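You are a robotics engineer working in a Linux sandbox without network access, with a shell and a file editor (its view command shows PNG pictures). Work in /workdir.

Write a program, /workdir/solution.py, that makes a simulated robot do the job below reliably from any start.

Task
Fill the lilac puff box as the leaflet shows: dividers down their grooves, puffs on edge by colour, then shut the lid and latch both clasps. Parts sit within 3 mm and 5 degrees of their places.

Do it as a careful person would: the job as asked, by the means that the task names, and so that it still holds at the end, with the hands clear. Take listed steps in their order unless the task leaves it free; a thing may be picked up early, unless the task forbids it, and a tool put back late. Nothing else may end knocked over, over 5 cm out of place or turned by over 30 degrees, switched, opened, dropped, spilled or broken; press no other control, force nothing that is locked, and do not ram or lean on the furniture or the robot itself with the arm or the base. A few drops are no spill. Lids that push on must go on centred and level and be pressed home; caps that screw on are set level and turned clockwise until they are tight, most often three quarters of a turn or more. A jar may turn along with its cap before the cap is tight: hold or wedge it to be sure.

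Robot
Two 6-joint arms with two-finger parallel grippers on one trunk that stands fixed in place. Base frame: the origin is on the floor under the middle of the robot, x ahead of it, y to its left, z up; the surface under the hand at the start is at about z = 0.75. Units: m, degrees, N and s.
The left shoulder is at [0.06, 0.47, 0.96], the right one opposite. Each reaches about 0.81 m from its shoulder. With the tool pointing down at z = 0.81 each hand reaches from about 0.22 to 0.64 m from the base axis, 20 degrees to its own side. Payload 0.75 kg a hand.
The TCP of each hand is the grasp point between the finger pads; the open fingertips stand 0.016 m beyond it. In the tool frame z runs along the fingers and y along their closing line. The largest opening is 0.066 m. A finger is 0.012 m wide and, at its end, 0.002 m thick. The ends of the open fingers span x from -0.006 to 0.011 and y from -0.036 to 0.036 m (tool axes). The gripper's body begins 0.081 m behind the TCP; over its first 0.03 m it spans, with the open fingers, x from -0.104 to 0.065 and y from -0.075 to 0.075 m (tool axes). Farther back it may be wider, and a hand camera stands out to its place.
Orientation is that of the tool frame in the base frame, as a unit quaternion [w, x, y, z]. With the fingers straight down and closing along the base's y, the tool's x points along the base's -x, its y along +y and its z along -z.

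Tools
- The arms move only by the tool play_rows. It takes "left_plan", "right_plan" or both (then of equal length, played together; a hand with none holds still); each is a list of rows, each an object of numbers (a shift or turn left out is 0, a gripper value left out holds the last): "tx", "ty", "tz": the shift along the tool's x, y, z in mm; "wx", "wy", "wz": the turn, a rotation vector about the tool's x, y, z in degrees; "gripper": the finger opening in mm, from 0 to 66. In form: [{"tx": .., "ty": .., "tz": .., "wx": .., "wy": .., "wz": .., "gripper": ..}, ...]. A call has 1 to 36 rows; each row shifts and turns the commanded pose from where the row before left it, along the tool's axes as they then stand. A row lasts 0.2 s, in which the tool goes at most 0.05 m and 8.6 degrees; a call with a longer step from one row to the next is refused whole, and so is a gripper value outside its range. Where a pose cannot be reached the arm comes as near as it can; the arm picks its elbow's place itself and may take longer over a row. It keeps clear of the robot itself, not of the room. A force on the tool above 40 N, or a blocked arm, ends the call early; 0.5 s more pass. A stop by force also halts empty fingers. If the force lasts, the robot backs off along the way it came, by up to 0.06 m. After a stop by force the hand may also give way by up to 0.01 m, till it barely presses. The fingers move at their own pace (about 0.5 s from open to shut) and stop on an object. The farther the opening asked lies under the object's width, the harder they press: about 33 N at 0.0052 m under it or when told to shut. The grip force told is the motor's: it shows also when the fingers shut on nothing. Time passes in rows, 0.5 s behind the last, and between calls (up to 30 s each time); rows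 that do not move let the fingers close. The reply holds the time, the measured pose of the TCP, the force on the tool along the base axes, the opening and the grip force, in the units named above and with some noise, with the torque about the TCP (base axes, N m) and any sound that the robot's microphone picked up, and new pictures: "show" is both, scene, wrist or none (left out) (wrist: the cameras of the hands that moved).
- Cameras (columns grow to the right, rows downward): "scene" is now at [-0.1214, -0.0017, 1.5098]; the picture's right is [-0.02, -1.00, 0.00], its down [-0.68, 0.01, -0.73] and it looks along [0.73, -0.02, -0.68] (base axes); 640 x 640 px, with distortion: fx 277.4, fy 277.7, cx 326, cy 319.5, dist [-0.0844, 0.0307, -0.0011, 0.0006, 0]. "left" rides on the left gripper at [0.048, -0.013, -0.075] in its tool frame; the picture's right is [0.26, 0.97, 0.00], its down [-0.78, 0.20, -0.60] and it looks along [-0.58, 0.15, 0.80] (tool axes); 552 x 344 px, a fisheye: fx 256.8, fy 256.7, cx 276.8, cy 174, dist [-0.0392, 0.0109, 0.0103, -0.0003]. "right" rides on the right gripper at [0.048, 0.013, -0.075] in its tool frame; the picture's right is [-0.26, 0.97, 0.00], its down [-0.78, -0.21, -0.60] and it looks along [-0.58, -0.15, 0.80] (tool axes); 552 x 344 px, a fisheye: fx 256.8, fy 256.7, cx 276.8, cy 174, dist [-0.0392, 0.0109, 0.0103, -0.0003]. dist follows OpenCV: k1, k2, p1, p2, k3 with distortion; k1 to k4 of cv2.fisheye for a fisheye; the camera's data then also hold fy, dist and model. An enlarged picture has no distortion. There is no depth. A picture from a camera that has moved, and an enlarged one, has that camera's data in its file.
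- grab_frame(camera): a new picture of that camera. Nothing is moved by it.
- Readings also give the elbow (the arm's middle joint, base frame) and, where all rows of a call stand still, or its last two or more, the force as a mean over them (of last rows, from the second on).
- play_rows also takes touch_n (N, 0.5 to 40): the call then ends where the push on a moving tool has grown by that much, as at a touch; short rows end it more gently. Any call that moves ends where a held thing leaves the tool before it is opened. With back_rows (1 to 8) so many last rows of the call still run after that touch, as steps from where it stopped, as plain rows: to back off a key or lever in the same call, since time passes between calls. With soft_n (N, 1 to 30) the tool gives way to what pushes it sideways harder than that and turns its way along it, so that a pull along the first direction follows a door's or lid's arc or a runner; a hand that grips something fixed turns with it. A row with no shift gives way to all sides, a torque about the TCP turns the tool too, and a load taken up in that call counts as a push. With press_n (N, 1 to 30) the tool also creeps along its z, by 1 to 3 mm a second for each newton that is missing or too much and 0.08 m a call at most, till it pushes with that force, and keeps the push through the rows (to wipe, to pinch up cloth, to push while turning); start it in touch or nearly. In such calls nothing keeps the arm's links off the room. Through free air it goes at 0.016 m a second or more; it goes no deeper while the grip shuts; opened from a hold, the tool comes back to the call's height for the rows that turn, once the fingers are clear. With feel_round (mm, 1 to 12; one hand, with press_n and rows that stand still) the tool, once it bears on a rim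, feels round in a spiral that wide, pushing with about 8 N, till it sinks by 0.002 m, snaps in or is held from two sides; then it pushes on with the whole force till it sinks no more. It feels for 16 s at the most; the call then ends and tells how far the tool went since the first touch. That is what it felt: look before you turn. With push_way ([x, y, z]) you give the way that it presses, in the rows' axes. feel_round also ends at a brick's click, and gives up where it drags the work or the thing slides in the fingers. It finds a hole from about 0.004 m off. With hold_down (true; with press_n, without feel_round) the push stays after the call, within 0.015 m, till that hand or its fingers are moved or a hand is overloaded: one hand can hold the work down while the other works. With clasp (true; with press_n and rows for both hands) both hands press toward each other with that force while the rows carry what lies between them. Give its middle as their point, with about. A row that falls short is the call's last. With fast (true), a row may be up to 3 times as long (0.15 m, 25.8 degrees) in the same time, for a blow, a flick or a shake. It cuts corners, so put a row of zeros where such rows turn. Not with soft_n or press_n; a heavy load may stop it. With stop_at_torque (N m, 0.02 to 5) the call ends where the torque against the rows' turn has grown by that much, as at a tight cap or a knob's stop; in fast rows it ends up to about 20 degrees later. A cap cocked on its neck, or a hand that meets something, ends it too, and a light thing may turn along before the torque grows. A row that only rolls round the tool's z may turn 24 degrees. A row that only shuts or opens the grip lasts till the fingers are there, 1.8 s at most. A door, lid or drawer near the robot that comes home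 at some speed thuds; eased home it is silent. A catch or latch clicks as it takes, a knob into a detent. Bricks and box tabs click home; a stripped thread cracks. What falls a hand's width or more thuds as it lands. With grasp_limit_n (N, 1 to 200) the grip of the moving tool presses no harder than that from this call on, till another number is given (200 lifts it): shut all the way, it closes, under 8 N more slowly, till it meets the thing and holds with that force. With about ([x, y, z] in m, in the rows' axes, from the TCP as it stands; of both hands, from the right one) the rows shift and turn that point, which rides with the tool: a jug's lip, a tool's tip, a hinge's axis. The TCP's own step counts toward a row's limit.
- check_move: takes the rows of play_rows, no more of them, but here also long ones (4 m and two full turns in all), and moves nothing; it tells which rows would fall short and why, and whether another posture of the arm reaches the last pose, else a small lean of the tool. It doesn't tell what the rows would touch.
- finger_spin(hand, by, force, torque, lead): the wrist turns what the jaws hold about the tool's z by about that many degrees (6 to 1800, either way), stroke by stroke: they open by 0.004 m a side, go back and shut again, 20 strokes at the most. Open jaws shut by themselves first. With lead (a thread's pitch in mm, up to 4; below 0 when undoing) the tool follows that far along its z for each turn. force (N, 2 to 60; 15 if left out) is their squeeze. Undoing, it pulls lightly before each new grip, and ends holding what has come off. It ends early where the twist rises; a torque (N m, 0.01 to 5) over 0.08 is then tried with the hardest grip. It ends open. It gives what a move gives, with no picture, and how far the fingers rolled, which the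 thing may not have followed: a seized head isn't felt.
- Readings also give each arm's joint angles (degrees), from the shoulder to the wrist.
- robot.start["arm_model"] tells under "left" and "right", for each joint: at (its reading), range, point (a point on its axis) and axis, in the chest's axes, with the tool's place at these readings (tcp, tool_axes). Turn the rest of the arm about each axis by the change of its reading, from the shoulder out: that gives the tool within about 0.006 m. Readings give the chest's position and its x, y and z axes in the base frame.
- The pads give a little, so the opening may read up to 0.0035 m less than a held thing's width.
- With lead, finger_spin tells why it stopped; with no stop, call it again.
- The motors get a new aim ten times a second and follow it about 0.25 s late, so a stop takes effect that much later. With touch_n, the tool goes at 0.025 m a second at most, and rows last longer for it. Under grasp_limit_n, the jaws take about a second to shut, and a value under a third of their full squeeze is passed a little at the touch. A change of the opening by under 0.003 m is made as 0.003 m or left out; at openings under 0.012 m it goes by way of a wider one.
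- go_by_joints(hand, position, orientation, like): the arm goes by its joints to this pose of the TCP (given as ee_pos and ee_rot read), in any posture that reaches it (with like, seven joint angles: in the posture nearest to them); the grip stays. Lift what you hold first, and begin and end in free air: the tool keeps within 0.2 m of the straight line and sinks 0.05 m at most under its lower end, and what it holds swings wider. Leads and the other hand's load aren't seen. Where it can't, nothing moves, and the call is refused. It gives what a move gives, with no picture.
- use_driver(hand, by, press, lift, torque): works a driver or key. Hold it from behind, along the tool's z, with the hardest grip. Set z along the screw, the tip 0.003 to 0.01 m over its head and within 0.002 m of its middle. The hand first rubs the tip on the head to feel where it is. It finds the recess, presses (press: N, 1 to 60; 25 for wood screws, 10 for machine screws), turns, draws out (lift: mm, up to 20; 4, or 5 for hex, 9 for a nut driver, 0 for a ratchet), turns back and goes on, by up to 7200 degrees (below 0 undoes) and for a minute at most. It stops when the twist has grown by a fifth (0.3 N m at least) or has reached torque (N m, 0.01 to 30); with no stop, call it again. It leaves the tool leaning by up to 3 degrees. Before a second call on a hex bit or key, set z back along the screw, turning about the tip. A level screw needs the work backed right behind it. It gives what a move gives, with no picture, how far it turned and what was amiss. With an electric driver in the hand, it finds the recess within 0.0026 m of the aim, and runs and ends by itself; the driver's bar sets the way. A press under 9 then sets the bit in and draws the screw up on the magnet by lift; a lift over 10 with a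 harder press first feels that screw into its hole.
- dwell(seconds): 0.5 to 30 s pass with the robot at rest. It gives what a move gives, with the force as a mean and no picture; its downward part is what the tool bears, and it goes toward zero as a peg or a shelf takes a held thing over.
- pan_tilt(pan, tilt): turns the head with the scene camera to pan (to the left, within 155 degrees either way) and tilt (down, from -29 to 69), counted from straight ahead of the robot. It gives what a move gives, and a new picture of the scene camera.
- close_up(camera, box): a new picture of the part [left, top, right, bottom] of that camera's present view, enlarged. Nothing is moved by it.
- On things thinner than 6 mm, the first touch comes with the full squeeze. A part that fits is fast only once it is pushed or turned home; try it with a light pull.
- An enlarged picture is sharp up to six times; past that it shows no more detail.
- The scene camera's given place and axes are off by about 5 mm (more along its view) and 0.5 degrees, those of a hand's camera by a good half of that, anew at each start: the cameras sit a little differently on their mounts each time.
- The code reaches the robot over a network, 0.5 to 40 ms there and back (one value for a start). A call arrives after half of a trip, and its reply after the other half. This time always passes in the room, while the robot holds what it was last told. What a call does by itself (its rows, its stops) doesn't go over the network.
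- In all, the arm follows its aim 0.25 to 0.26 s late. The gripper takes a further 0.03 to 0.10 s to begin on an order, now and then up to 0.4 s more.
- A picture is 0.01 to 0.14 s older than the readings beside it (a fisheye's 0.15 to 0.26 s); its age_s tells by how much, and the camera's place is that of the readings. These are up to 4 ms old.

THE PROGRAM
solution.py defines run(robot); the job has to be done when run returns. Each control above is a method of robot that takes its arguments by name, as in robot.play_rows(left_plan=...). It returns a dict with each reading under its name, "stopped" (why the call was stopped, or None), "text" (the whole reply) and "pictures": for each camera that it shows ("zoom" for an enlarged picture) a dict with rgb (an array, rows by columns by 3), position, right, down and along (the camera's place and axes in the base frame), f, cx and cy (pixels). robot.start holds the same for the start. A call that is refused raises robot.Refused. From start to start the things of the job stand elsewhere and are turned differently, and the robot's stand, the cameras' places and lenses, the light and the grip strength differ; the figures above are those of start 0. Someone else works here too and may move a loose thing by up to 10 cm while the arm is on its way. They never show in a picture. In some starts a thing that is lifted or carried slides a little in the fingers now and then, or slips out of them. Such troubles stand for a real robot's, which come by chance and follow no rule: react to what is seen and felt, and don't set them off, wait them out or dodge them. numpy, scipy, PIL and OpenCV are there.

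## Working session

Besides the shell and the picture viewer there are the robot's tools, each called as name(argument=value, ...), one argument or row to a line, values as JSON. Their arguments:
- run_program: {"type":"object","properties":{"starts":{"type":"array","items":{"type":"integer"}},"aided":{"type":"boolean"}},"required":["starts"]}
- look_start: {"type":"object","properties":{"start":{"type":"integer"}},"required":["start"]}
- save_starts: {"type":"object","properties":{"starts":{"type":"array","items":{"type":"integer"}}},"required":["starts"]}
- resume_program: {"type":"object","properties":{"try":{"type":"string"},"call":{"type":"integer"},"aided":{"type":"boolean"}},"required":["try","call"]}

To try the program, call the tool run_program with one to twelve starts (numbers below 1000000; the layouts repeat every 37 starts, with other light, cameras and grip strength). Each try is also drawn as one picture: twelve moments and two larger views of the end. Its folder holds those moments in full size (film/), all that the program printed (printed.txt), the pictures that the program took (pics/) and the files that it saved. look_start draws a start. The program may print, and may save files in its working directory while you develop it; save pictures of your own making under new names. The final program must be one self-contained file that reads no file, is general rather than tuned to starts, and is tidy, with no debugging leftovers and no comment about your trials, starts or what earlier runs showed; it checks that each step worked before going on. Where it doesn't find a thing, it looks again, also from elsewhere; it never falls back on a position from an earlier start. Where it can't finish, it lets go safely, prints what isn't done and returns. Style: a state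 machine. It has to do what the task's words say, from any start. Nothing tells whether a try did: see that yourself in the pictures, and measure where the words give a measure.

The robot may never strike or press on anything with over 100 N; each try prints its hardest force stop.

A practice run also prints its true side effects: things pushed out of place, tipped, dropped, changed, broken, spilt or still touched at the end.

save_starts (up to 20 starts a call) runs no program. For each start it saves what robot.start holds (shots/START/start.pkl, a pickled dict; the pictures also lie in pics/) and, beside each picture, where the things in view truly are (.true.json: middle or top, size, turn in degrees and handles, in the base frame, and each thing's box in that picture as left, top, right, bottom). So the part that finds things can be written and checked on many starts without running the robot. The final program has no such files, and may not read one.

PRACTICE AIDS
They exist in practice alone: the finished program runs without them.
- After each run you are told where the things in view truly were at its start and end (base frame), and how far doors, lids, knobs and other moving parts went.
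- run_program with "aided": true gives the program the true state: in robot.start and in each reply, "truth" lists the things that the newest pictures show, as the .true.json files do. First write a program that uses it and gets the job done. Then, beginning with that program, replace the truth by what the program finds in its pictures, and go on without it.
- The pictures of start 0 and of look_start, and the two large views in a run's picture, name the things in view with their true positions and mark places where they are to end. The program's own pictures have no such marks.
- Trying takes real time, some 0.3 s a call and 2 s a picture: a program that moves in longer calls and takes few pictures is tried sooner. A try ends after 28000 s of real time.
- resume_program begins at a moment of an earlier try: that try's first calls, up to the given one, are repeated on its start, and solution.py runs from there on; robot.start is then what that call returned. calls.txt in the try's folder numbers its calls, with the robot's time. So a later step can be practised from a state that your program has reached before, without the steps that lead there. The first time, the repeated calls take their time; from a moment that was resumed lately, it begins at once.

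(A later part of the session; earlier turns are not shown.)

```bash
cd /workdir && cat src/job.py | sed -n 1,520p
```

```text
# ---------------------------------------------------------------- the job

CRUISE = 0.125
TILTS = range(0, 45, 4)
TRAY_RIBBON = -95.0
MEETING_TILTS = (78, -25)
LOOSE = np.r_[0.003, 0.003, 0.002, np.radians([2, 0.01, 3]), 0.05]
SEATED = np.r_[0.004, 0.002, 0.0004, np.radians([2, 0.01, 2]), 0.05]
OFFERED = np.r_[0.013, 0.013, 0.009, np.radians([1.5, 0.01, 4])]
OFFERED_ANYHOW = np.r_[0.007, 0.007, 0.007, np.radians([4, 0.01, 4])]
FALLEN = np.r_[0.003, 0.003, 0.003, np.radians([5, 0.01, 5]), 0.03]
ANYHOW = np.r_[0.015, 0.015, 0.005, np.radians([15, 0.01, 15])]
NEARLY = np.r_[0.008, 0.008, 0.004, np.radians([5, 0.01, 5])]
SEEN_NEARER = 0.001
SIGHT_SLOPE = 0.75
PUFF_TOLERANCE = 0.0015
LONE_PUFF = 0.0115
STRADDLE = 0.062
LATCHED = 0.064


class Stuck(Exception):
    """A step has failed too often to go on."""


def raised(T, height):
    """A frame moved straight up or down to a height over the table."""
    return shift(z=TABLE + height - T[2, 3]) @ T


def pinch(P, tilt):
    """The tool pose that holds a puff at P by the top of its faces."""
    return hand_at(P @ shift(z=PUFF_GRIP), tilt)


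def effort(arm, tilt, *frames, liked=5):
    """How awkward it is for an arm to work at and above frames with its wrist tilted toward the robot."""
    poses = [hand_at(raised(T, height), tilt) for T in frames for height in (0.04, CRUISE)]
    return ((tilt - liked) / 8) ** 2 + 1000 * arm.strain(*poses)


def easiest(arms, *frames):
    """The arm and the tilt that serve some frames best."""
    return min(product(arms, TILTS), key=lambda way: effort(*way, *frames))


def straddle(B, k, arm, lean, x, z):
    """The tool pose with one fingertip at x and z before a clasp of a box at B, and the other over its lid."""
    side = SIDE[arm.name]
    near_tip = B @ shift(x, CLASPS[k] + 0.003 * side, z) @ turn('y', -18)
    return hand_at(near_tip @ shift(STRADDLE / 2) @ turn('z', -90 * side), lean)


def latching(arms, B, k):
    """The least effort of latching a clasp of a box at B, with its arm and lean."""
    path = (-0.069, 0.116), (-0.065, 0.047)
    ways = [(lean / 10 + 1000 * arm.strain(*(straddle(B, k, arm, lean, x, z) for x, z in path)), arm, lean)
            for arm in (arms if k == 0 else arms[::-1]) for lean in (10, 20, 30, 40)]
    return min(ways, key=lambda way: way[0])


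def sighted(eye, T, height):
    """A frame slid along the line of sight to a height over the table."""
    return pose(T[:3, :3], eye + (T[:3, 3] - eye) * (TABLE + height - eye[2]) / (T[2, 3] - eye[2]))


def off_flat(ribbon):
    """The turn about its axis by which a puff misses standing on a flat of its rim."""
    return ribbon % FACET - FACET / 2


class Job:
    """The states are methods, each of which returns the next one."""

    def __init__(self, robot):
        self.robot = robot
        self.arms = self.left, self.right = Arm(robot, 'left'), Arm(robot, 'right')
        self.box, self.rack, self.tray = Box(), Rack(), Tray()
        self.arm, self.goal = self.left, None
        self.strays, self.doubts, self.cramped = [], set(), set()
        self.first_scene, self.surveyed = None, False
        self.attempts = Counter()

    def run(self):
        state = self.begin
        while state:
            try:
                state = state()
            except Stuck as stuck:
                print('Giving up:', stuck)
                state = self.finish
            except (Trouble, self.robot.Refused) as trouble:
                state = self.note(trouble)

    def note(self, trouble):
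        print('Trouble:', trouble)
        self.attempts['trouble'] += 1
        if isinstance(trouble, Strayed):
            self.strays.insert(0, trouble)
            self.doubt_puffs(trouble.place, 0.09)
        else:
            self.surveyed = False
        return self.regroup if self.attempts['trouble'] <= 25 else self.finish

    def spend(self, step, limit):
        """Counts an attempt at a step."""
        self.attempts[step] += 1
        if self.attempts[step] > limit:
            raise Stuck('%s has failed %d times' % (step, limit))
        return self.attempts[step]

    # ------------------------------------------------------------ getting about and looking

    def other(self, arm):
        return self.left if arm is self.right else self.right

    def park(self, arm, far=False):
        rest = shift(0.25, 0.55 * SIDE[arm.name], 1.02) if far else shift(0.3, 0.4 * SIDE[arm.name], 1.0)
        if arm.tool[1, 3] * SIDE[arm.name] < abs(rest[1, 3]) - 0.03 or arm.tool[2, 3] < 0.95:
            arm.rise(CRUISE)
            arm.travel(rest @ DOWN)

    def use(self, arm):
        """Makes an arm the working one and takes the other out of its way."""
        self.arm = arm
        self.park(self.other(arm))
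        return arm

    def look(self, thing, half=0.95, needed=True):
        """Updates where a thing and the held part are; returns the picture."""
        view = self.arm.picture(half)
        if not self.arm.locate(thing, view) and needed:
            raise Trouble('the %s is not where it was' % thing.name)
        if self.arm.part:
            self.arm.inspect(view)
        return view

    def approach(self, thing, goal):
        """Brings the hand over a thing, to the tool pose goal(), and looks."""
        arm = self.arm
        arm.rise(CRUISE)
        arm.head_for(thing)
        if thing.name in arm.offsets:
            arm.travel(goal())
            with suppress(Trouble):
                return self.look(thing)
        self.overlook(thing)
        arm.travel(goal())
        return self.look(thing)

    def head_picture(self, turn_no):
        """A picture of the table with both arms out of the way, from one of three angles."""
        for arm in self.arms:
            self.park(arm, far=True)
        pan, tilt = [(0, 52), (8, 47), (-8, 56)][turn_no % 3]
        scene = View(self.robot.pan_tilt(pan=pan, tilt=tilt)['pictures']['scene'])
        uv = np.clip(scene.project(corners_of((0.2, 0.75), (-0.55, 0.62), (0.78,))), 0, scene.w - 1)
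        return View(self.robot.close_up(camera='scene', box=[int(k) for k in (*uv.min(0), *uv.max(0))])['pictures']['zoom'])

    def overlook(self, thing):
        """Finds a thing afresh from high above it."""
        arm, above = self.arm, thing.pose @ shift(z=0.22)
        inward = unit((shoulder(arm.name) - above[:3, 3]) * [1, 1, 0])
        poses = [hand_at(pose(p=d * inward) @ above, tilt) for d in np.arange(0, 0.2, 0.01) for tilt in (10, 0)]
        arm.rise(CRUISE)
        arm.travel(min(poses, key=lambda T: arm.strain(T)))
        view = arm.picture(1.0, -0.3)
        if not arm.locate(thing, view, wide=True):
            raise Trouble('the %s does not show from above' % thing.name)
        if thing is self.tray and not thing.colours:
            thing.sort_colours(view, arm.tool @ arm.mount)

    # ------------------------------------------------------------ states: beginning, choosing and ending

    def begin(self):
        for arm in self.arms:
            if not arm.calibrate(arm.lens):
                arm.calibrate(View(self.robot.grab_frame(camera=arm.name)['pictures'][arm.name]))
        return self.survey

    def regroup(self):
        """After a trouble: sees what the hands still hold, and frees an empty one from what it may touch."""
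        for arm in self.arms:
            arm.recover()
            arm.check_hold()
        for arm in self.arms:
            tips = arm.tool @ TIP
            if tips[2, 3] < TABLE + 0.08:
                self.doubt_puffs(tips, 0.03)
            if not arm.part and arm.squeeze > 2:
                arm.grip(0.066 if arm.width > WIDE else arm.width + 0.01)
            if not arm.part and np.linalg.norm((tips - self.other(arm).tool @ TIP)[:3, 3]) < 0.1:
                arm.withdraw(arm.tool @ shift(z=-0.07))
        return self.choose

    def survey(self):
        """Finds the things on the table with the head camera; after a trouble, from another angle each time."""
        scene, things = self.head_picture(self.attempts['trouble']), [self.tray, self.box, self.rack]
        self.first_scene = self.first_scene or scene
        for n, thing in enumerate(things):
            found = find_on_table(scene, thing, things[:n])
            if found is not None and (thing.pose is None or apart(found, thing.pose) > 0.02):
                thing.pose = thing.home = found
                for arm in self.arms:
                    arm.offsets.pop(thing.name, None)
            if thing.pose is None:
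                raise Trouble('the %s does not show in the head camera' % thing.name)
        self.surveyed = True
        return self.choose

    def choose(self):
        """Picks the next step of the leaflet."""
        box = self.box
        if not self.surveyed:
            return self.survey
        for arm in self.arms:
            if arm.part:
                self.arm = arm
                return self.carry_divider if isinstance(arm.part, Divider) else self.carry_puff
        self.strays.sort(key=lambda stray: stray.laid)
        if self.strays and not self.strays[0].laid:
            return self.find_divider if isinstance(self.strays[0].part, Divider) else self.find_puff
        if self.doubts:
            return self.check_puffs
        if len(box.dividers) < len(GROOVES):
            return self.fetch_divider
        if not box.puffs and not self.attempts['room']:
            return self.make_room
        if self.misplaced():
            return self.lift_misplaced
        if self.strays:
            return self.find_puff
        if len(box.puffs) < len(PLACES):
            return self.fetch_puff
        if box.lid:
            return self.shut_lid
        return self.latch if len(box.latched) < len(CLASPS) else self.finish

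    def finish(self):
        """Puts back what a hand still holds, takes the hands clear and tells what is left."""
        for arm in self.arms:
            with suppress(Trouble, self.robot.Refused):
                arm.recover()
                if arm.part:
                    self.put_back(self.use(arm))
            with suppress(Trouble, self.robot.Refused):
                arm.recover()
                self.park(arm)
        box = self.box
        seated = [k for k, T in box.puffs.items() if k not in self.doubts and np.linalg.norm(T[:2, 3]) < 0.003]
        left = {'dividers to set in': len(GROOVES) - len(box.dividers), 'puffs to set in place': len(PLACES) - len(seated),
                'lid to shut': int(box.lid > 0), 'clasps to latch': len(CLASPS) - len(box.latched)}
        undone = ', '.join('%d %s' % (count, what) for what, count in left.items() if count)
        print('Not done: ' + undone if undone else 'Done: the box is filled, shut and latched.')

    def put_back(self, arm):
        """Sets the held part down over a free slot of the arm's own stand; returns where."""
        stand = self.rack if arm is self.left else self.tray

        def above(way, height):
            over = stand.pose @ shift(*stand.slots[way[0]]) @ shift(z=height) @ turn('y', way[1])
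            return over @ inv(arm.held) if arm.held[2, 2] < -0.5 else hand_at(over @ shift(z=0.025))

        def cost(way):
            free = min([0.07] + [apart(above(way, 0) @ arm.held, stray.place) for stray in self.strays])
            return arm.strain(above(way, 0.015), above(way, 0.08)) - free + 1e-5 * abs(way[1]) + (way[0] in stand.full)

        way = min(product(range(len(stand.slots)), (0, -FACET, FACET) if isinstance(arm.part, Puff) else (0,)), key=cost)
        self.approach(stand, lambda: above(way, 0.08))
        arm.glide(above(way, 0.015))
        arm.settle(above(way, 0.015), 0.0015, 2)
        arm.release(min(arm.width + 0.016, 0.066))
        return arm.tool @ arm.held

    # ------------------------------------------------------------ states: dividers

    def groove(self, k):
        return self.box.pose @ shift(0, GROOVES[k], SEAT_HEIGHT)

    def divider_grip(self, arm, source, k):
        """The least effort of moving a divider into a groove, with its tilt and how far off the middle it grips."""
        return min((effort(arm, tilt, *(T @ shift(-back) for T in (source, self.groove(k))), liked=12) + 250 * back,
                    tilt, back) for tilt in TILTS for back in (0, 0.015))

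    def fetch_divider(self):
        """Fills the grooves from the right; one that the left arm can't reach well is served by way of a nearer one."""
        box, rack = self.box, self.rack
        k = max(set(range(len(GROOVES))) - box.dividers)
        if box.name not in self.left.offsets:
            self.use(self.left)
            self.overlook(box)
        slot = max(rack.full)

        def cost(j):
            onward = 1 + self.divider_grip(self.right, self.groove(j), k)[0] if j < k else 0
            fetching = 1 + self.divider_grip(self.left, rack.pose @ shift(*rack.slots[slot]), j)[0]
            return onward + fetching * (j not in box.dividers)

        j = min(range(k, -1, -1), key=cost)
        if j in box.dividers:
            self.use(self.right)
            self.pull_divider(box, shift(0, GROOVES[j], SEAT_HEIGHT), k)
            box.dividers.discard(j)
        else:
            self.use(self.left)
            self.pull_divider(rack, shift(*rack.slots[slot]), j)
            rack.full.discard(slot)
        return self.seat_divider

    def pull_divider(self, thing, slot, k):
        arm, self.goal = self.arm, k
        tilt, back = self.divider_grip(arm, thing.pose @ slot, k)[1:]

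        def above(height):
            return hand_at(thing.pose @ slot @ shift(-back, 0, DIVIDER_GRIP + height), tilt)

        arm.grip(0.016)
        self.approach(thing, lambda: above(0.08))
        arm.glide(above(0.032), step=0.02)
        self.look(thing)
        arm.settle(above(0.032), 0.002)
        arm.glide(above(0.0))
        arm.settle(above(0.0), 0.0012)
        if not arm.take(Divider(), thing.pose @ slot):
            arm.grip(0.016)
            raise Trouble('the fingers shut on no divider in the %s' % thing.name)

    def carry_divider(self):
        """One that is held askew, or by an arm that reaches no free groove well, goes to the other hand."""
        arm, tips = self.arm, inv(self.arm.held) @ TIP @ DOWN
        strains = {k: arm.strain(*(self.groove(k) @ shift(z=z) @ inv(arm.held) for z in (0, 0.08)))
                   for k in range(len(GROOVES)) if k not in self.box.dividers}
        self.goal = min(strains, key=lambda k: (strains[k], -k))
        tilt = -np.degrees(np.arctan2(tips[0, 2], tips[2, 2]))
        upright = not arm.by_rim and -12 < tilt < 50 and abs(tips[0, 3]) < 0.026 and 0 < tips[2, 3] < 0.02
        log('    carry', arm.name, fmt(tips), strains)
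        return self.seat_divider if upright and strains[self.goal] < 0.012 else self.pass_divider

    def seat_divider(self):
        """The near corner dips in first and draws the box along, so that the far one clears the far rim."""
        arm, box, k = self.use(self.arm), self.box, self.goal
        self.spend('setting in divider %d' % k, 8)

        def corner_at(x, z, dip=0):
            corner = box.pose @ shift(x, GROOVES[k], z) @ turn('y', -dip)
            return corner @ shift(Divider.half[0], 0, Divider.half[2]) @ inv(arm.held)

        self.approach(box, lambda: corner_at(-0.042, 0.082, 7))
        arm.glide(corner_at(-0.0425, 0.063, 7))
        self.look(box, 0.7)
        arm.settle(corner_at(-0.0425, 0.063, 7), 0.0009)
        arm.glide(corner_at(-0.0448, 0.056, 7), corner_at(-0.0492, 0.0505, 7), step=0.003)
        arm.settle(corner_at(-0.0494, 0.0505, 7), 0.0018, 2)
        log('    drawn', fmt(inv(corner_at(-0.0494, 0.0505, 7) @ arm.held) @ arm.tool @ arm.held))
        arm.glide(corner_at(-0.0494, 0.045, 2.5), step=0.003)
        self.look(box, 0.7, needed=False)
        ends = apply(inv(self.groove(k)) @ arm.tool @ arm.held, corners_of((-0.045, 0.045), (0,), (-Divider.half[2],)))
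        log('    ends', ends.ravel() * 1000)
        if arm.trust > 0.38 and np.all(np.abs(ends[:, :2]) < (0.0477, 0.0033)) and ends[:, 2].max() < 0.054 - SEAT_HEIGHT:
            for goal in (corner_at(-0.0463, 0.031), corner_at(-0.0452, 0.008)):
                arm.glide(goal, step=0.008)
                log('    depth', fmt(inv(goal @ arm.held) @ arm.tool @ arm.held))
                if arm.short_of(goal) > 0.009:
                    break
            else:
                arm.release(0.012)
                return self.check_divider
        arm.rise(CRUISE)
        return self.seat_divider

    def check_divider(self):
        arm, box, k = self.arm, self.box, self.goal
        box.dividers.add(k)
        arm.rise(0.085)
        arm.glide(pose(p=0.06 * SIDE[arm.name] * box.pose[:3, 1]) @ arm.tool, step=0.02)
        offset = box.divider_offset(self.look(box), arm.tool @ arm.mount, k)
        log('    seated', k, offset)
        if offset is None or offset > 0.0034:
            box.dividers.discard(k)
            raise Strayed(Divider(), self.groove(k), 'does not show in its groove')
        return self.choose

    def make_room(self):
        """Slides the box a little by its middle divider, if its clasps lie too near the robot for a hand to get at."""
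        box, k = self.box, len(GROOVES) // 2
        self.attempts['room'] += 1

        def cost(B):
            latches = [latching(self.arms, shift(-0.005) @ B, j)[0] for j in range(len(CLASPS))]
            return max(latches) + 6 * (B is not box.pose) + 50 * np.linalg.norm((B - box.pose)[:3, 3])

        goal = min([box.pose] + [shift(d) @ box.home for d in (0.02, 0.03, 0.04)], key=cost)
        if goal is box.pose:
            return self.choose
        log('ROOM', fmt(inv(box.pose) @ goal), cost(box.pose), cost(goal))
        arm = self.use(easiest(self.arms, self.groove(k), goal)[0])
        self.pull_divider(box, shift(0, GROOVES[k], SEAT_HEIGHT), k)
        arm.glide(shift(z=0.002) @ goal @ inv(box.pose) @ arm.tool, step=0.004)
        moved = arm.tool @ arm.held @ shift(0, -GROOVES[k])
        box.pose = flat_pose(*moved[:2, 3], TABLE, yaw_of(moved))
        arm.release(0.012)
        return self.check_divider

    # ------------------------------------------------------------ states: puffs

    def place(self, k):
        """Where a puff shows to the hands' cameras when it stands in its place."""
        return self.box.pose @ shift(-SEEN_NEARER, 0.995 * PLACES[k][1], SEAT_HEIGHT)

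    def placer(self, k):
        """The arm that sets a puff in; the right one spares the hand-over."""
        costs = {arm: min(effort(arm, tilt, self.place(k)) for tilt in TILTS) for arm in self.arms}
        return self.right if costs[self.right] < costs[self.left] + 3.6 else self.left

    def free_places(self, colour=None):
        """The free places, of one colour if asked, in the order in which they are filled."""
        free = [k for k in range(len(PLACES)) if k not in self.box.puffs and colour in (None, PLACES[k][0])]
        return sorted(free, key=lambda k: (k // 2, k % 2 != (self.placer(k | 1) is self.left)))

    def known_puffs(self):
        """The colours and poses of the puffs that stand in the tray or in the box, or wait their turn beside them."""
        tray = self.tray
        known = [(tray.colours and tray.colours[j], tray.pose @ shift(*tray.slots[j])) for j in tray.full]
        known += [(stray.part.colour, stray.place) for stray in self.strays[1:] if stray.laid]
        return known + [(PLACES[k][0], self.place(k) @ T) for k, T in self.box.puffs.items()]

    def doubt_puffs(self, place, reach):
        self.doubts |= {k for k in self.box.puffs if apart(self.place(k), place) < reach}

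    def fetch_puff(self):
        """Takes a puff so turned in the fingers that it will come down on a flat of its rim."""
        arm, tray = self.use(self.right), self.tray
        arm.grip(0.028)
        if not tray.colours:
            self.overlook(tray)
        k = self.free_places()[0]
        slot = min(j for j in tray.full if tray.colours[j] == PLACES[k][0])
        puff, placer = Puff(PLACES[k][0]), self.placer(k)
        direct = placer is arm
        lag = -off_flat(TRAY_RIBBON - (0 if direct else MEETING_TILTS[0] - MEETING_TILTS[1] - 3.5))

        def place():
            return tray.pose @ shift(*tray.slots[slot])

        ways = [(later + lag + n * FACET, later) for later in range(0, 45, 2) for n in (-2, -1, 0, 1)]
        tilt, later = min((way for way in ways if -10 < way[0] < 45),
                          key=lambda way: effort(arm, way[0], place()) + 2 * effort(placer, way[1], self.place(k)))
        turned = turn('y', later * direct - tilt)

        def above(P, height):
            return shift(z=height) @ pinch(P @ turned, later * direct)

        self.approach(tray, lambda: above(place(), 0.07))
        arm.glide(above(place(), 0.025), step=0.02)
        view = self.look(tray)
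        seen = arm.spot(puff, [place()], view, SEATED)
        if seen is None:
            tray.full.discard(slot)
            raise Strayed(puff, place(), 'does not show in its slot')
        P = pose(place()[:3, :3], seen[:3, 3])
        arm.glide(above(P, 0.0))
        arm.settle(above(P, 0.0), 0.0015)
        tray.full.discard(slot)
        if not arm.take(puff, P @ turned):
            arm.grip(0.028)
            raise Strayed(puff, place(), 'was missed by the fingers')
        self.goal, puff.placer, puff.tilt = k, placer.name, later
        puff.drift = (0.0001 if direct else 0.0006, -0.0004 * SIDE[placer.name])
        return self.carry_puff

    def carry_puff(self):
        """A puff goes in only where nothing can be in its way."""
        arm, partner = self.arm, self.box.puffs.get(self.goal ^ 1, np.eye(4))
        if arm.by_rim:
            return self.pass_puff
        if not all(stray.laid for stray in self.strays):
            return self.lay_aside
        if self.doubts:
            return self.check_puffs
        if partner[1, 3] * (-1) ** self.goal > 0.0025 or partner[1, 1] < np.cos(np.radians(7)):
            return self.lay_aside
        return self.seat_puff if arm.part.placer == arm.name else self.pass_puff

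    def seat_puff(self):
        arm, puff = self.use(self.arm), self.arm.part

        def above(height):
            return self.place(self.goal) @ shift(z=height) @ inv(arm.held)

        view = self.approach(self.box, lambda: above(0.075))
        if arm.trust < 1 or (inv(arm.held) @ TIP)[2, 3] < 0.008:
            return self.lay_aside
        ribbon = puff.ribbon(view, inv(arm.mount) @ arm.held)
        log('    ribbon', ribbon)
        if ribbon is not None:
            arm.held = arm.held @ turn('y', off_flat(ribbon))
            if arm.strain(above(0.06)) > 0.009:
                arm.held = arm.held @ turn('y', FACET)
        arm.glide(above(0.06), step=0.02)
        arm.glide(above(0.03))
        return self.drop_puff

    def drop_puff(self):
        """Lets go with the fingertips level with the dividers' tops."""
        arm, k, drift = self.arm, self.goal, self.arm.part.drift

        def goal():
            tips = apply(inv(arm.held) @ TIP, [(-0.005, 0, 0), (0.005, 0, 0)])[:, 2].min()
            drop = np.clip(RIM_HEIGHT - 0.002 - SEAT_HEIGHT - tips, 0.003, 0.013)
            return self.place(k) @ shift(-drift[0], -drift[1], drop) @ inv(arm.held)

        self.look(self.box, needed=False)
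        arm.glide(goal())
        for _ in range(4):
            if arm.short_of(goal()) > 0.008:
                break
            arm.settle(goal(), 0.0008)
```

```bash
cd /workdir && cat src/job.py | sed -n 520,1040p
```

```text
            arm.settle(goal(), 0.0008)
            arm.ease(STILL)
            self.look(self.box, needed=False)
            if arm.off_by(goal()) < 0.0011:
                break
        if np.linalg.norm((arm.tool @ arm.held - goal() @ arm.held)[:3, 3]) > 0.005:
            self.doubt_puffs(self.place(k), 0.02)
            return self.lay_aside
        log('AT', arm.name, k, fmt(inv(self.place(k)) @ arm.tool @ arm.held))
        self.box.puffs[k] = np.eye(4)
        self.doubts.add(k)
        arm.release(0.017)
        arm.rise(0.09)
        arm.wait(1.5)
        self.measure_puffs(k, self.look(self.box))
        return self.choose

    def check_puffs(self):
        """Looks at puffs that may have moved; a hand that holds another one keeps it out of the view."""
        k = min(self.doubts)
        arm, tilt = easiest(self.arms, self.place(k))
        beside = shift(y=0.035 * SIDE[arm.name] * bool(self.use(arm).part))
        if not arm.part:
            arm.grip(0.03)
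        self.measure_puffs(k, self.approach(self.box, lambda: hand_at(raised(self.place(k) @ beside, CRUISE), tilt)))
        return self.choose

    def measure_puffs(self, k, view):
        """Notes how the puffs of a compartment stand to their places; one that isn't there has strayed."""
        puffs = self.box.puffs
        for j in {k, k ^ 1} & set(puffs):
            puff, guesses = Puff(PLACES[j][0]), [puffs.pop(j)] + [shift(x) for x in (-0.011, 0.011, -0.02, 0.02)]
            seen = self.arm.spot(puff, [self.place(j) @ guess for guess in guesses], view, SEATED)
            self.doubts.discard(j)
            if seen is None:
                self.strays.append(Strayed(puff, self.place(j) @ guesses[0], 'does not show in its place'))
            else:
                off = inv(self.place(j)) @ seen
                puffs[j] = shift(SIGHT_SLOPE * off[2, 3], 0, -off[2, 3]) @ off
            log('SEEN', self.arm.name, j, seen is not None and fmt(puffs[j]))

    def misplaced(self):
        """The puffs to set again; with each time that one was, it may come nearer to the leaflet's limit."""
        return [k for k, T in self.box.puffs.items() if T[1, 1] < np.cos(np.radians(3.8))
                or np.linalg.norm(T[:2, 3]) > min(PUFF_TOLERANCE + 0.0002 * self.attempts['setting puff %d' % k], 0.0027)]

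    def lift_misplaced(self):
        """Takes a puff again by its faces, or by its rim where the fingers have found no room for that.
        It stands on a flat now, and so it will come down as it is held."""
        box, k = self.box, self.misplaced()[0]
        self.spend('setting puff %d' % k, 10)
        arm, tilt = easiest([self.placer(k)], self.place(k))
        puff, P, side = Puff(PLACES[k][0]), box.puffs[k], (-1) ** k
        top = P[1, 3] + PUFF_GRIP * P[1, 2]
        log('CORRECT', k, fmt(P), k in self.cramped)
        if k in self.cramped:
            self.cramped.discard(k)
            self.strays.insert(0, Strayed(puff, self.place(k) @ box.puffs.pop(k), 'leaves the fingers no room'))
            self.seek_with(self.place(k))
            return self.pick_puff

        def above(height, room):
            """The grip, kept off the divider by some room."""
            return self.place(k) @ pinch(shift(P[0, 3], side * min(side * top, -room), height), tilt)

        self.use(arm).grip(0.0175)
        if (arm.tool @ TIP)[2, 3] > TABLE + 0.1 or apart(arm.tool @ TIP, self.place(k)) > 0.03:
            self.approach(box, lambda: above(0.07, 0))
        arm.glide(above(0.014, 0.0003))
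        self.look(box, needed=False)
        arm.settle(above(0.014, 0.0003), 0.0008)
        self.doubt_puffs(self.place(k), 0.02)
        arm.glide(above(0.009, 0.0003), above(0.001, 0.0015), step=0.003)
        arm.settle(above(0.001, 0.0015), 0.0015, 2)
        log('    down', fmt(inv(self.place(k)) @ arm.tool @ TIP @ DOWN))
        blocked = (inv(self.place(k)) @ arm.tool @ TIP)[2, 3] > PUFF_GRIP + 0.004
        if blocked or not arm.take(puff, self.place(k) @ shift(P[0, 3]), LONE_PUFF):
            log('    no room', blocked, arm.width)
            self.attempts['setting puff %d' % k] += 1
            self.cramped.add(k)
            divider_caught = not blocked and arm.width > LONE_PUFF
            arm.grip(0.021 if divider_caught else 0.0175)
            arm.rise(CRUISE)
            return self.choose
        del box.puffs[k]
        self.doubts.discard(k)
        self.goal, puff.placer, puff.tilt, puff.drift = k, arm.name, tilt, (0, 0)
        arm.glide(shift(z=0.012) @ arm.tool)
        return self.drop_puff

    # ------------------------------------------------------------ states: from hand to hand

    def meeting(self, giver, taker, tilt):
        """The tool pose in which a part is offered, and in the part's frame: its frame in the other hand, and that hand."""
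        side, ways = SIDE[taker.name], []
        if isinstance(giver.part, Puff) and not giver.by_rim:
            place = flat_pose(0.3, 0.06 * side, 0.98, 35 * side)
            offer = pinch(place @ turn('y', -MEETING_TILTS[0]), 0)
            spin = pose((inv(offer @ giver.held) @ place @ turn('y', tilt - MEETING_TILTS[1]))[:3, :3])
            return offer, spin, pinch(spin, tilt)
        for u in RANDOM.uniform(-1, 1, (12000, 8)):
            spin, grip = giver.part.regrip(u, tilt)
            take = hand_at(flat_pose(0.36 + 0.06 * u[3], 0.1 * u[4], 1.0, 90 * u[5]) @ turn('x', 80 * u[6]), 60 * u[7])
            offer = take @ inv(giver.held @ grip)
            giving, taking = offer[:3, 2], take[:3, 2]
            if giving[1] * side > 0.3 and giving[2] < 0.1 and taking @ (0, side, 1) < -0.7 and giving @ taking < 0.1:
                strain = giver.strain(offer, offer @ shift(z=-0.05)) + taker.strain(take, take @ shift(z=-0.1))
                strain += max(0.014 - hands_apart(giver.held @ grip, giver.width), 0)
                rolls = sum(abs(inverse(arm.name, T)[5]) for arm, T in ((giver, offer), (taker, take)))
                cost = 1000 * strain + rolls + 12 * max(giving @ taking, -0.5) + taking @ offer[:3, 0]
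                ways.append((cost, offer, spin, grip))
        if not ways:
            raise Stuck('the hands find no way to meet')
        return min(ways, key=lambda way: way[0])[1:]

    def present(self, giver, taker, offer):
        """Holds a part out to the other hand; returns where it is."""
        taker.rise(CRUISE)
        taker.grip(0.03)
        taker.travel(shift(0.3, 0.25 * SIDE[taker.name], 1.04) @ DOWN)
        giver.travel(offer)
        return giver.tool @ giver.held

    def swap(self, giver, taker, part, place):
        """One hand shuts on a part, and then the other lets go and draws back."""
        opening = 0.066 if giver.by_rim else 0.03
        if not taker.take(part, place):
            raise Trouble('the fingers shut on no %s in the hand-over' % part.name)
        giver.grip(opening)
        if giver.width < opening - 0.008:
            giver.grip(0.0)
            taker.release(0.03)
            raise Trouble('the fingers of one hand lie over those of the other')
        self.arm, giver.part = taker, None
        giver.travel(giver.tool @ shift(z=-0.05), shift(0.3, 0.4 * SIDE[giver.name], 1.0) @ DOWN)
        taker.inspect(taker.picture())

    def pass_puff(self):
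        """A puff that has slid so far that the hands would get in each other's way is laid aside instead."""
        giver, taker, puff = self.arm, self.other(self.arm), self.arm.part
        self.spend('handing over a puff', 40)
        giver.rise(CRUISE)
        giver.inspect(giver.picture())
        offer, spin, grip = self.meeting(giver, taker, puff.tilt * (puff.placer == taker.name))
        if not giver.by_rim and (giver.trust < 0.5 or hands_apart(giver.held @ grip, giver.width) < 0.013):
            return self.lay_aside
        P = self.present(giver, taker, offer)
        puff.covering = (giver.held @ form(puff, np.zeros(7)), giver.width) if giver.by_rim else None
        taker.travel(P @ grip @ shift(z=-0.1), P @ grip @ shift(z=-0.05))
        for short, wide in ((0.015, OFFERED_ANYHOW if giver.by_rim else OFFERED), (0.0, None)):
            P = taker.spot(puff, [P], taker.picture(), LOOSE, wide)
            if P is None:
                raise Trouble('the offered puff does not show')
            taker.glide(P @ grip @ shift(z=-short))
        taker.settle(P @ grip, 0.0015)
        self.swap(giver, taker, puff, P @ spin)
        return self.carry_puff

    def pass_divider(self):
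        """The taking hand looks at it from aside first, where a face of it shows."""
        giver, taker = self.arm, self.other(self.arm)
        self.spend('handing over a divider', 10)
        giver.rise(CRUISE)
        offer, spin, grip = self.meeting(giver, taker, 14)
        sides = [grip @ shift(0, y, -0.05) for y in (-0.05, 0.05)]
        beside = max(sides, key=lambda T: hands_apart(giver.held @ T, giver.width))
        P = self.present(giver, taker, offer)
        taker.travel(P @ grip @ shift(z=-0.1), P @ beside)
        P = LooseDivider().in_the_air(taker.picture_of(P, 0.7), P)
        if P is None:
            raise Trouble('the offered divider does not show')
        log('    offered', fmt(inv(giver.tool @ giver.held) @ P))
        taker.glide(P @ grip @ shift(z=-0.035), P @ grip)
        taker.settle(P @ grip, 0.001)
        self.swap(giver, taker, Divider(), P @ spin)
        return self.carry_divider

    # ------------------------------------------------------------ states: parts that have strayed

    def lay_aside(self):
        """Puts a puff down, to be taken afresh when its turn comes."""
        puff = self.arm.part
        self.strays.append(Strayed(Puff(puff.colour), self.put_back(self.use(self.arm)), 'was laid aside', laid=True))
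        return self.choose

    def view_of(self, place, half):
        """A picture of a place, by which the arm also takes its bearings from the nearest thing."""
        arm, thing = self.arm, min((self.box, self.rack, self.tray), key=lambda thing: apart(thing.pose, place))
        view = arm.picture_of(place, half)
        if thing.name in arm.offsets:
            arm.locate(thing, view)
            view.T = arm.tool @ arm.mount
        return view

    def seek_with(self, place):
        """Gets the arm that is nearest to a place ready to look there."""
        arm = self.use(min(self.arms, key=lambda arm: apart(pose(p=shoulder(arm.name)), place)))
        arm.rise(CRUISE)
        arm.grip(0.066)

    def peer(self, place, height):
        """Takes the hand's camera as nearly straight above a place as the arm allows."""
        arm = self.arm
        inward = unit((shoulder(arm.name) - place[:3, 3]) * [1, 1, 0])
        ways = []
        for yaw, tilt, short in product(range(-180, 180, 20), (-20, -5, 10), np.arange(0, 0.2, 0.015)):
            R = hand_at(turn('z', yaw), tilt)[:3, :3]
            T = pose(R, raised(place, height)[:3, 3] + short * inward - R @ arm.mount[:3, 3])
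            ways.append((1000 * arm.strain(T) + 100 * short + inverse(arm.name, T)[5] ** 2, T))
        arm.travel(min(ways, key=lambda way: way[0])[1])

    def patches(self, part, view, place):
        """Where a puff's colour shows in a picture, nearest to a place first; known puffs don't count."""
        for colour, P in self.known_puffs():
            if colour == part.colour:
                part.blank(view, inv(view.T) @ P)
        return sorted(part.patches(view), key=lambda T: apart(T, place))

    def sight(self, stray, half, wide):
        """Seeks a stray puff anywhere in a picture, or only nearby, and updates its place; tells whether it showed."""
        view, part = self.view_of(stray.place, half), stray.part
        guesses = [sighted(view.T[:3, 3], patch @ stance, floor + part.height(stance))
                   for patch in self.patches(part, view, stray.place)[:3]
                   for stance in part.stances for floor in (0.003, 0.02, 0.05)]
        seen = self.arm.spot(part, [stray.place] + guesses * (wide is ANYHOW), view, FALLEN, wide)
        if seen is not None:
            resting = self.box.floor(seen[:3, 3]) + part.height(seen)
            stray.place = seen if seen[2, 3] - TABLE > resting + 0.006 else sighted(view.T[:3, 3], seen, resting)
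        log('    stray', seen is not None and fmt(inv(self.box.pose) @ stray.place), seen is not None and self.box.pose[:3, :3].T @ seen[:3, 1])
        return seen is not None

    def find_puff(self):
        """Looks down on where a puff was last known, from high up and then from nearer."""
        stray = self.strays[0]
        part = stray.part = Puff(stray.part.colour)
        tries = self.spend('fetching back a ' + part.name, 14)
        for height, half in ((0.29, 0.9), (0.23, 0.6)):
            self.seek_with(stray.place)
            self.peer(stray.place, height)
            if not self.sight(stray, half, ANYHOW):
                return self.scan_table
        k = min(self.free_places(part.colour), key=lambda k: apart(self.place(k), stray.place))
        off = inv(self.place(k)) @ stray.place
        near = np.all(np.abs(off[:3, 3] - (0, -0.003 * (-1) ** k, 0)) < (0.022, 0.006, 0.006))
        if near and abs(off[1, 1]) > 0.98 and tries % 4:
            self.box.puffs[k] = shift(*off[:2, 3])
            self.doubts.add(k)
            self.strays.pop(0)
            return self.choose
        return self.pick_puff

    def find_divider(self):
        """Looks down from two sides on where a divider was last known, and after a miss round about there."""
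        stray, box, rack = self.strays[0], self.box, self.rack
        self.spend('fetching back a divider', 12)
        spread = 0.07 * (len(stray.searched) % 4 > 0)
        centre, views = raised(shift(*RANDOM.normal(size=2) * spread) @ stray.place, 0.02), []
        stray.searched.append(stray.place)
        self.seek_with(centre)
        for y in (-0.055, 0.055):
            self.peer(shift(y=y) @ centre, 0.26)
            views.append(self.view_of(centre, 0.9))
        seats = [(self.groove(k), box.dividers, k) for k in range(len(GROOVES))]
        seats += [(rack.pose @ shift(*slot), rack.full, k) for k, slot in enumerate(rack.slots)]
        free = [seat for seat, filled, k in seats if k not in filled and apart(seat, centre) < 0.15]
        taken = [seat for seat, filled, k in seats if k in filled]
        found = [(quality - 0.8 * apart(P, stray.place) - 0.1 * sum(apart(P, Q) < 0.015 for Q in stray.searched[1:]), P)
                 for quality, P in LooseDivider().sightings(views, free)
                 if quality > 0.75 and all(np.linalg.norm((P - seat)[:3, 3]) > 0.014 for seat in taken)]
        if not found:
            return self.choose
        P = stray.place = max(found, key=lambda sighting: sighting[0])[1]
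        log('    stray', fmt(inv(box.pose) @ P), box.pose[:3, :3].T @ P[:3, 1])
        for seat, filled, k in seats:
            off = np.abs(inv(seat) @ P)
            if np.all(off[:3, 3] < (0.012, 0.004, 0.004)) and np.diag(off).min() > np.cos(np.radians(4)):
                filled.add(k)
                self.strays.pop(0)
                return self.choose
        return self.pick_divider

    def scan_table(self):
        """Seeks a stray's colour with the head camera, first where there was none at the start."""
        stray, before = self.strays[0], self.first_scene

        def there_before(T):
            coloured = sample(stray.part.colouring(before), before.project([[T[:3, 3]]])).item() > 0.5
            return coloured and apart(T, self.tray.pose) > 0.13

        view = self.head_picture(self.spend('seeking a ' + stray.part.name, 7) - 1)
        stray.laid = False
        stray.searched.append(stray.place)
        spent = stray.searched + [P for colour, P in self.known_puffs() if colour == stray.part.colour]
        fresh = [T for T in self.patches(stray.part, view, stray.searched[0]) if all(apart(T, P) > 0.025 for P in spent)]
        fresh.sort(key=there_before)
        log('    scan', [fmt(T) for T in fresh])
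        stray.place = fresh[0] if fresh else shift(*RANDOM.normal(size=2) * 0.05) @ stray.searched[0]
        self.strays.append(self.strays.pop(0))
        return self.choose

    def room(self, points, place):
        """How far points near a place are from the table and from all that is on it; foam gives a little."""
        gaps = [points[..., 2] - TABLE] + [thing.gap(apply(inv(thing.pose), points), (inv(thing.pose) @ place)[:3, 3])
                                           for thing in (self.box, self.rack, self.tray) if apart(thing.pose, place) < 0.3]
        gaps += [Puff.gap(apply(inv(P), points)) + 0.0015 for _, P in self.known_puffs() if apart(P, place) < 0.09]
        return np.min(gaps, 0)

    def best_grip(self, arm, part, place, like=None):
        """The opening and the tool's poses that take a part with the most room round the fingers,
        if possible like another pose."""
        def lack(gaps):
            return np.maximum(2.5 - 1000 * gaps.min(1), 0) ** 2

        def awkwardness(T):
            return 1000 * arm.strain(T, T @ shift(z=-0.09)) + 0.4 * inverse(arm.name, T)[5] ** 2

        def ranked(kind, u):
            u = u[:, kind(place, u)[2][:, 2, 2] < -0.65]
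            openings, entries, goals, poor = kind(place, u)
            coming, there = hand_points(entries, openings), hand_points(goals, openings)
            cost = poor[:, 0] + 8 * (1 + goals[:, 2, 2]) + 0.7 * lack(part.gap(apply(inv(place), coming)))
            cost += lack(np.minimum(self.room(coming, place), self.room(there, place)))
            if like is not None:
                cost += 3 * (3 - np.sum(goals[:, :3, :3] * like[:3, :3], (1, 2)))
            ways = [(cost[n] + awkwardness(goals[n]), u[:, n], openings[n, 0], entries[n], goals[n])
                    for n in np.argsort(cost)[:400]]
            return sorted(ways, key=lambda way: way[0])[:15]

        best = []
        for kind in (part.by_faces, part.by_rim):
            ways = ranked(kind, RANDOM.uniform(-1, 1, (7, 3000, 1)))
            for spread in (0.25, 0.1) * bool(ways):
                u = np.repeat(np.stack([way[1] for way in ways], 1), 40, 1)
                u += spread * RANDOM.normal(size=u.shape) * RANDOM.random((1, u.shape[1], 1))
                ways = ranked(kind, np.clip(u, -1, 1))
            best += ways[:1]
        best = min(best, key=lambda way: way[0], default=(np.inf,))
        if best[0] > 50:
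            raise Trouble('the fingers have no room round the %s' % part.name)
        log('    grip %.1f %.1f' % (best[0], 1000 * best[2]), fmt(inv(self.box.pose) @ best[4] @ TIP @ DOWN), 'entry', 1000 * (inv(best[4]) @ best[3])[:3, 3])
        return best[2:]

    def reach_for(self, stray, look):
        """Plans a grip, looks from just before it, plans anew if need be, and goes in; returns the opening."""
        arm, goal = self.arm, None
        for _ in range(3):
            planned = stray.place
            opening, entry, goal = self.best_grip(arm, stray.part, planned, goal)
            high = entry @ shift(z=-0.08)
            arm.rise(CRUISE)
            arm.grip(opening)
            arm.travel(raised(high, max(CRUISE + 0.016, high[2, 3] - TABLE)))
            arm.glide(high, entry @ shift(z=-0.03), step=0.02)
            look()
            if np.linalg.norm((stray.place - planned)[:3, 3]) < 0.003 and abs(stray.place[:3, 1] @ planned[:3, 1]) > 0.99:
                break
        entry, goal = (pose(p=(stray.place - planned)[:3, 3]) @ T for T in (entry, goal))
        arm.settle(entry @ shift(z=-0.03), 0.0015, 2)
        self.doubt_puffs(stray.place, 0.05)
        arm.glide(entry, goal, step=0.006)
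        arm.settle(goal, 0.001, 2)
        log('    reached', fmt(inv(goal) @ arm.tool))
        return opening

    def draw_back(self, opening):
        """Leaves the place of a stray, with it if the fingers hold it."""
        arm = self.arm
        log('    width', arm.width)
        self.strays[0].laid = False
        if arm.part:
            self.strays.pop(0)
        else:
            arm.grip(opening)
        arm.withdraw(arm.tool @ shift(z=-0.06))
        arm.rise(CRUISE)

    def pick_puff(self):
        stray, arm = self.strays[0], self.arm
        puff, k = stray.part, self.free_places(stray.part.colour)[0]
        opening = self.reach_for(stray, lambda: self.sight(stray, 0.8, NEARLY))
        self.goal, puff.placer, puff.drift = k, self.placer(k).name, (0.0003, 0)
        puff.tilt = easiest([self.placer(k)], self.place(k))[1]
        if opening > WIDE:
            arm.take_by_rim(puff, stray.place)
        else:
            arm.take(puff, pose((arm.tool @ DOWN @ turn('y', puff.tilt))[:3, :3], stray.place[:3, 3]), LONE_PUFF)
        self.draw_back(opening)
        if arm.part and arm.by_rim:
            seen = arm.spot(puff, [arm.tool @ arm.held @ turn('x', a) for a in (0, -20, 20, -40, 40)], arm.picture(), FALLEN)
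            arm.held = arm.held if seen is None else inv(arm.tool) @ seen
        return self.choose

    def pick_divider(self):
        stray, arm = self.strays[0], self.arm
        loose = stray.part = LooseDivider()

        def look():
            quality, P = loose.match(self.view_of(stray.place, 0.8), stray.place, 0.4 * loose.doubt, 14)
            log('    stray %.2f' % quality, fmt(inv(stray.place) @ P))
            if quality < 0.45:
                stray.place = stray.searched[0]
                raise Trouble('the divider does not show from nearer')
            stray.place = loose.on_table(P)

        opening = self.reach_for(stray, look)
        if opening > WIDE:
            arm.take_by_edges(loose, stray.place)
        else:
            arm.take(Divider(), stray.place @ turn('x', 180 * (stray.place[:3, 2] @ arm.tool[:3, 2] > 0)))
        self.draw_back(opening)
        if arm.part and not arm.by_rim:
            arm.inspect(arm.picture())
        return self.choose

    # ------------------------------------------------------------ states: lid and clasps

    def lid_sweep(self, arm, tilt, first, last):
        """Tool poses that go down beside the open lid's end, under it, and with it over its top."""
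        side = SIDE[arm.name]
        angles = np.array([165, 150, 130, 110, 90, 75, 60, 45, 30])
        clear = np.interp(angles, (30, 60, 130), (0.01, 0.014, 0.018))
        points = [(0.12, 0.165, 0.12), (0.12, 0.16, 0.06), (0.12, 0.155, 0.03), (0.12, 0.117, 0.03)]
        points += [apply(lid_pose(a), (-0.017, 0.117, 0.0692 + c)) for a, c in zip(angles, clear)]
        headings = np.interp([180] * 4 + list(angles), (60, 150), (last, first))
        return [hand_at(self.box.pose @ flat_pose(x, side * y, z, side * h), tilt) for (x, y, z), h in zip(points, headings)]

    def shut_lid(self):
        """Lifts the lid by its end with the shut fingers and carries it over its top.
        If it was moved before and doesn't show open, it may be shut."""
        box = self.box
        tries = self.spend('shutting the lid', 6)

        def cost(way):
            arm, tilt, first, last = way
            unusual = (58 - tilt) / 2 + ((first + 62) / 12) ** 2 + ((last + 80) / 15) ** 2 + 3 * (arm is self.right)
            return unusual + 1000 * arm.strain(*self.lid_sweep(*way))

        way = min(product(self.arms, (58, 52), range(-94, -37, 8), (-70, -80, -92, -102)), key=cost)
        log('LID', way[0].name, way[1:], cost(way))
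        arm, end = self.use(way[0]), shift(0.03, 0.09 * SIDE[way[0].name], CRUISE)
        arm.grip(0.0, grasp_limit_n=200)
        try:
            self.approach(box, lambda: hand_at(box.pose @ end, easiest([arm], box.pose @ end)[1]))
        except Trouble:
            box.lid = 180.0 * (tries == 1)
            raise
        arm.travel(*self.lid_sweep(*way)[:2])
        self.look(box, needed=False)
        for T in self.lid_sweep(*way)[2:]:
            arm.glide(T)
        box.lid = 0
        arm.rise(0.16)
        return self.latch

    def latch(self):
        """Looks at a clasp and, while it stands out, swings it in with the near fingertip,
        above its lip, where that can't jam."""
        box = self.box
        k = min(set(range(len(CLASPS))) - box.latched)
        arm, lean = latching(self.arms, box.pose, k)[1:]
        log('LATCH', k, arm.name, lean, latching(self.arms, box.pose, k)[0])

        def at(x, z):
            return straddle(box.pose, k, arm, lean, x, z)

        self.use(arm).rise(0.13)
        arm.head_for(box)
        arm.grip(0.066, grasp_limit_n=200)
        for _ in range(3):
            arm.travel(at(-0.069, 0.116))
            view = arm.picture()
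            out = box.clasp_front(view, arm.tool @ arm.mount, CLASPS[k]) if arm.locate(box, view, wide=True) else None
            if arm.off_by(at(-0.069, 0.116)) < 0.03:
                break
        log('    front', out)
        if out is None:
            box.lid = 0 if self.attempts['latching clasp 0'] else 180.0
            raise Trouble('no clasp shows at the front of the box')
        if out < LATCHED:
            box.latched.add(k)
            return self.choose
        press = min(21 + 3 * self.spend('latching clasp %d' % k, 5), 30)
        arm.grip(STRADDLE)
        arm.glide(at(-0.067, 0.076), step=0.02)
        self.look(box, needed=False)
        arm.settle(at(-0.067, 0.076), 0.0015, 2)
        arm.glide(at(-0.066, 0.064), at(-0.061, 0.054), step=0.003)
        self.squeeze_clasp(arm, press)
        arm.grip(0.066, grasp_limit_n=200)
        return self.latch

    def squeeze_clasp(self, arm, press):
        """Holds the lid down with the far finger and squeezes until the clasp clicks."""
        way = unit(unit((shoulder(arm.name) - arm.tool[:3, 3]) * [1, 1, 0]) * 0.25 + self.box.pose[:3, 0] * 0.1 - [0, 0, 1])
        tips = apply(arm.tool @ TIP, [(0, s * STRADDLE / 2, 0) for s in (-1, 1)])
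        pivot = pose(self.box.pose[:3, :3], tips[tips[:, 2].argmax()])
        roll = row_of(inv(arm.tool) @ pivot @ turn('y', -1.1) @ inv(pivot) @ arm.tool)
        opening, arm.clicks = STRADDLE, 0
        with suppress(Trouble):
            arm.send([STILL] * 10, press_n=press, push_way=list(way @ arm.tool[:3, :3]))
            while not arm.clicks and opening > max(arm.width - 0.011, 0.044):
                opening -= 0.003
                arm.send([dict(roll, gripper=1000 * opening), STILL])
        with suppress(Trouble):
            for limit in (8, 2):
                arm.send([STILL] * 3, grasp_limit_n=limit)
            height = arm.tool[2, 3]
            for _ in range(5):
                arm.send([row_of(pose(p=-0.003 * way @ arm.tool[:3, :3]))] * 4)
                if arm.tool[2, 3] > height + 0.003:
                    break
        arm.lose_track()


def run(robot):
    Job(robot).run()
```

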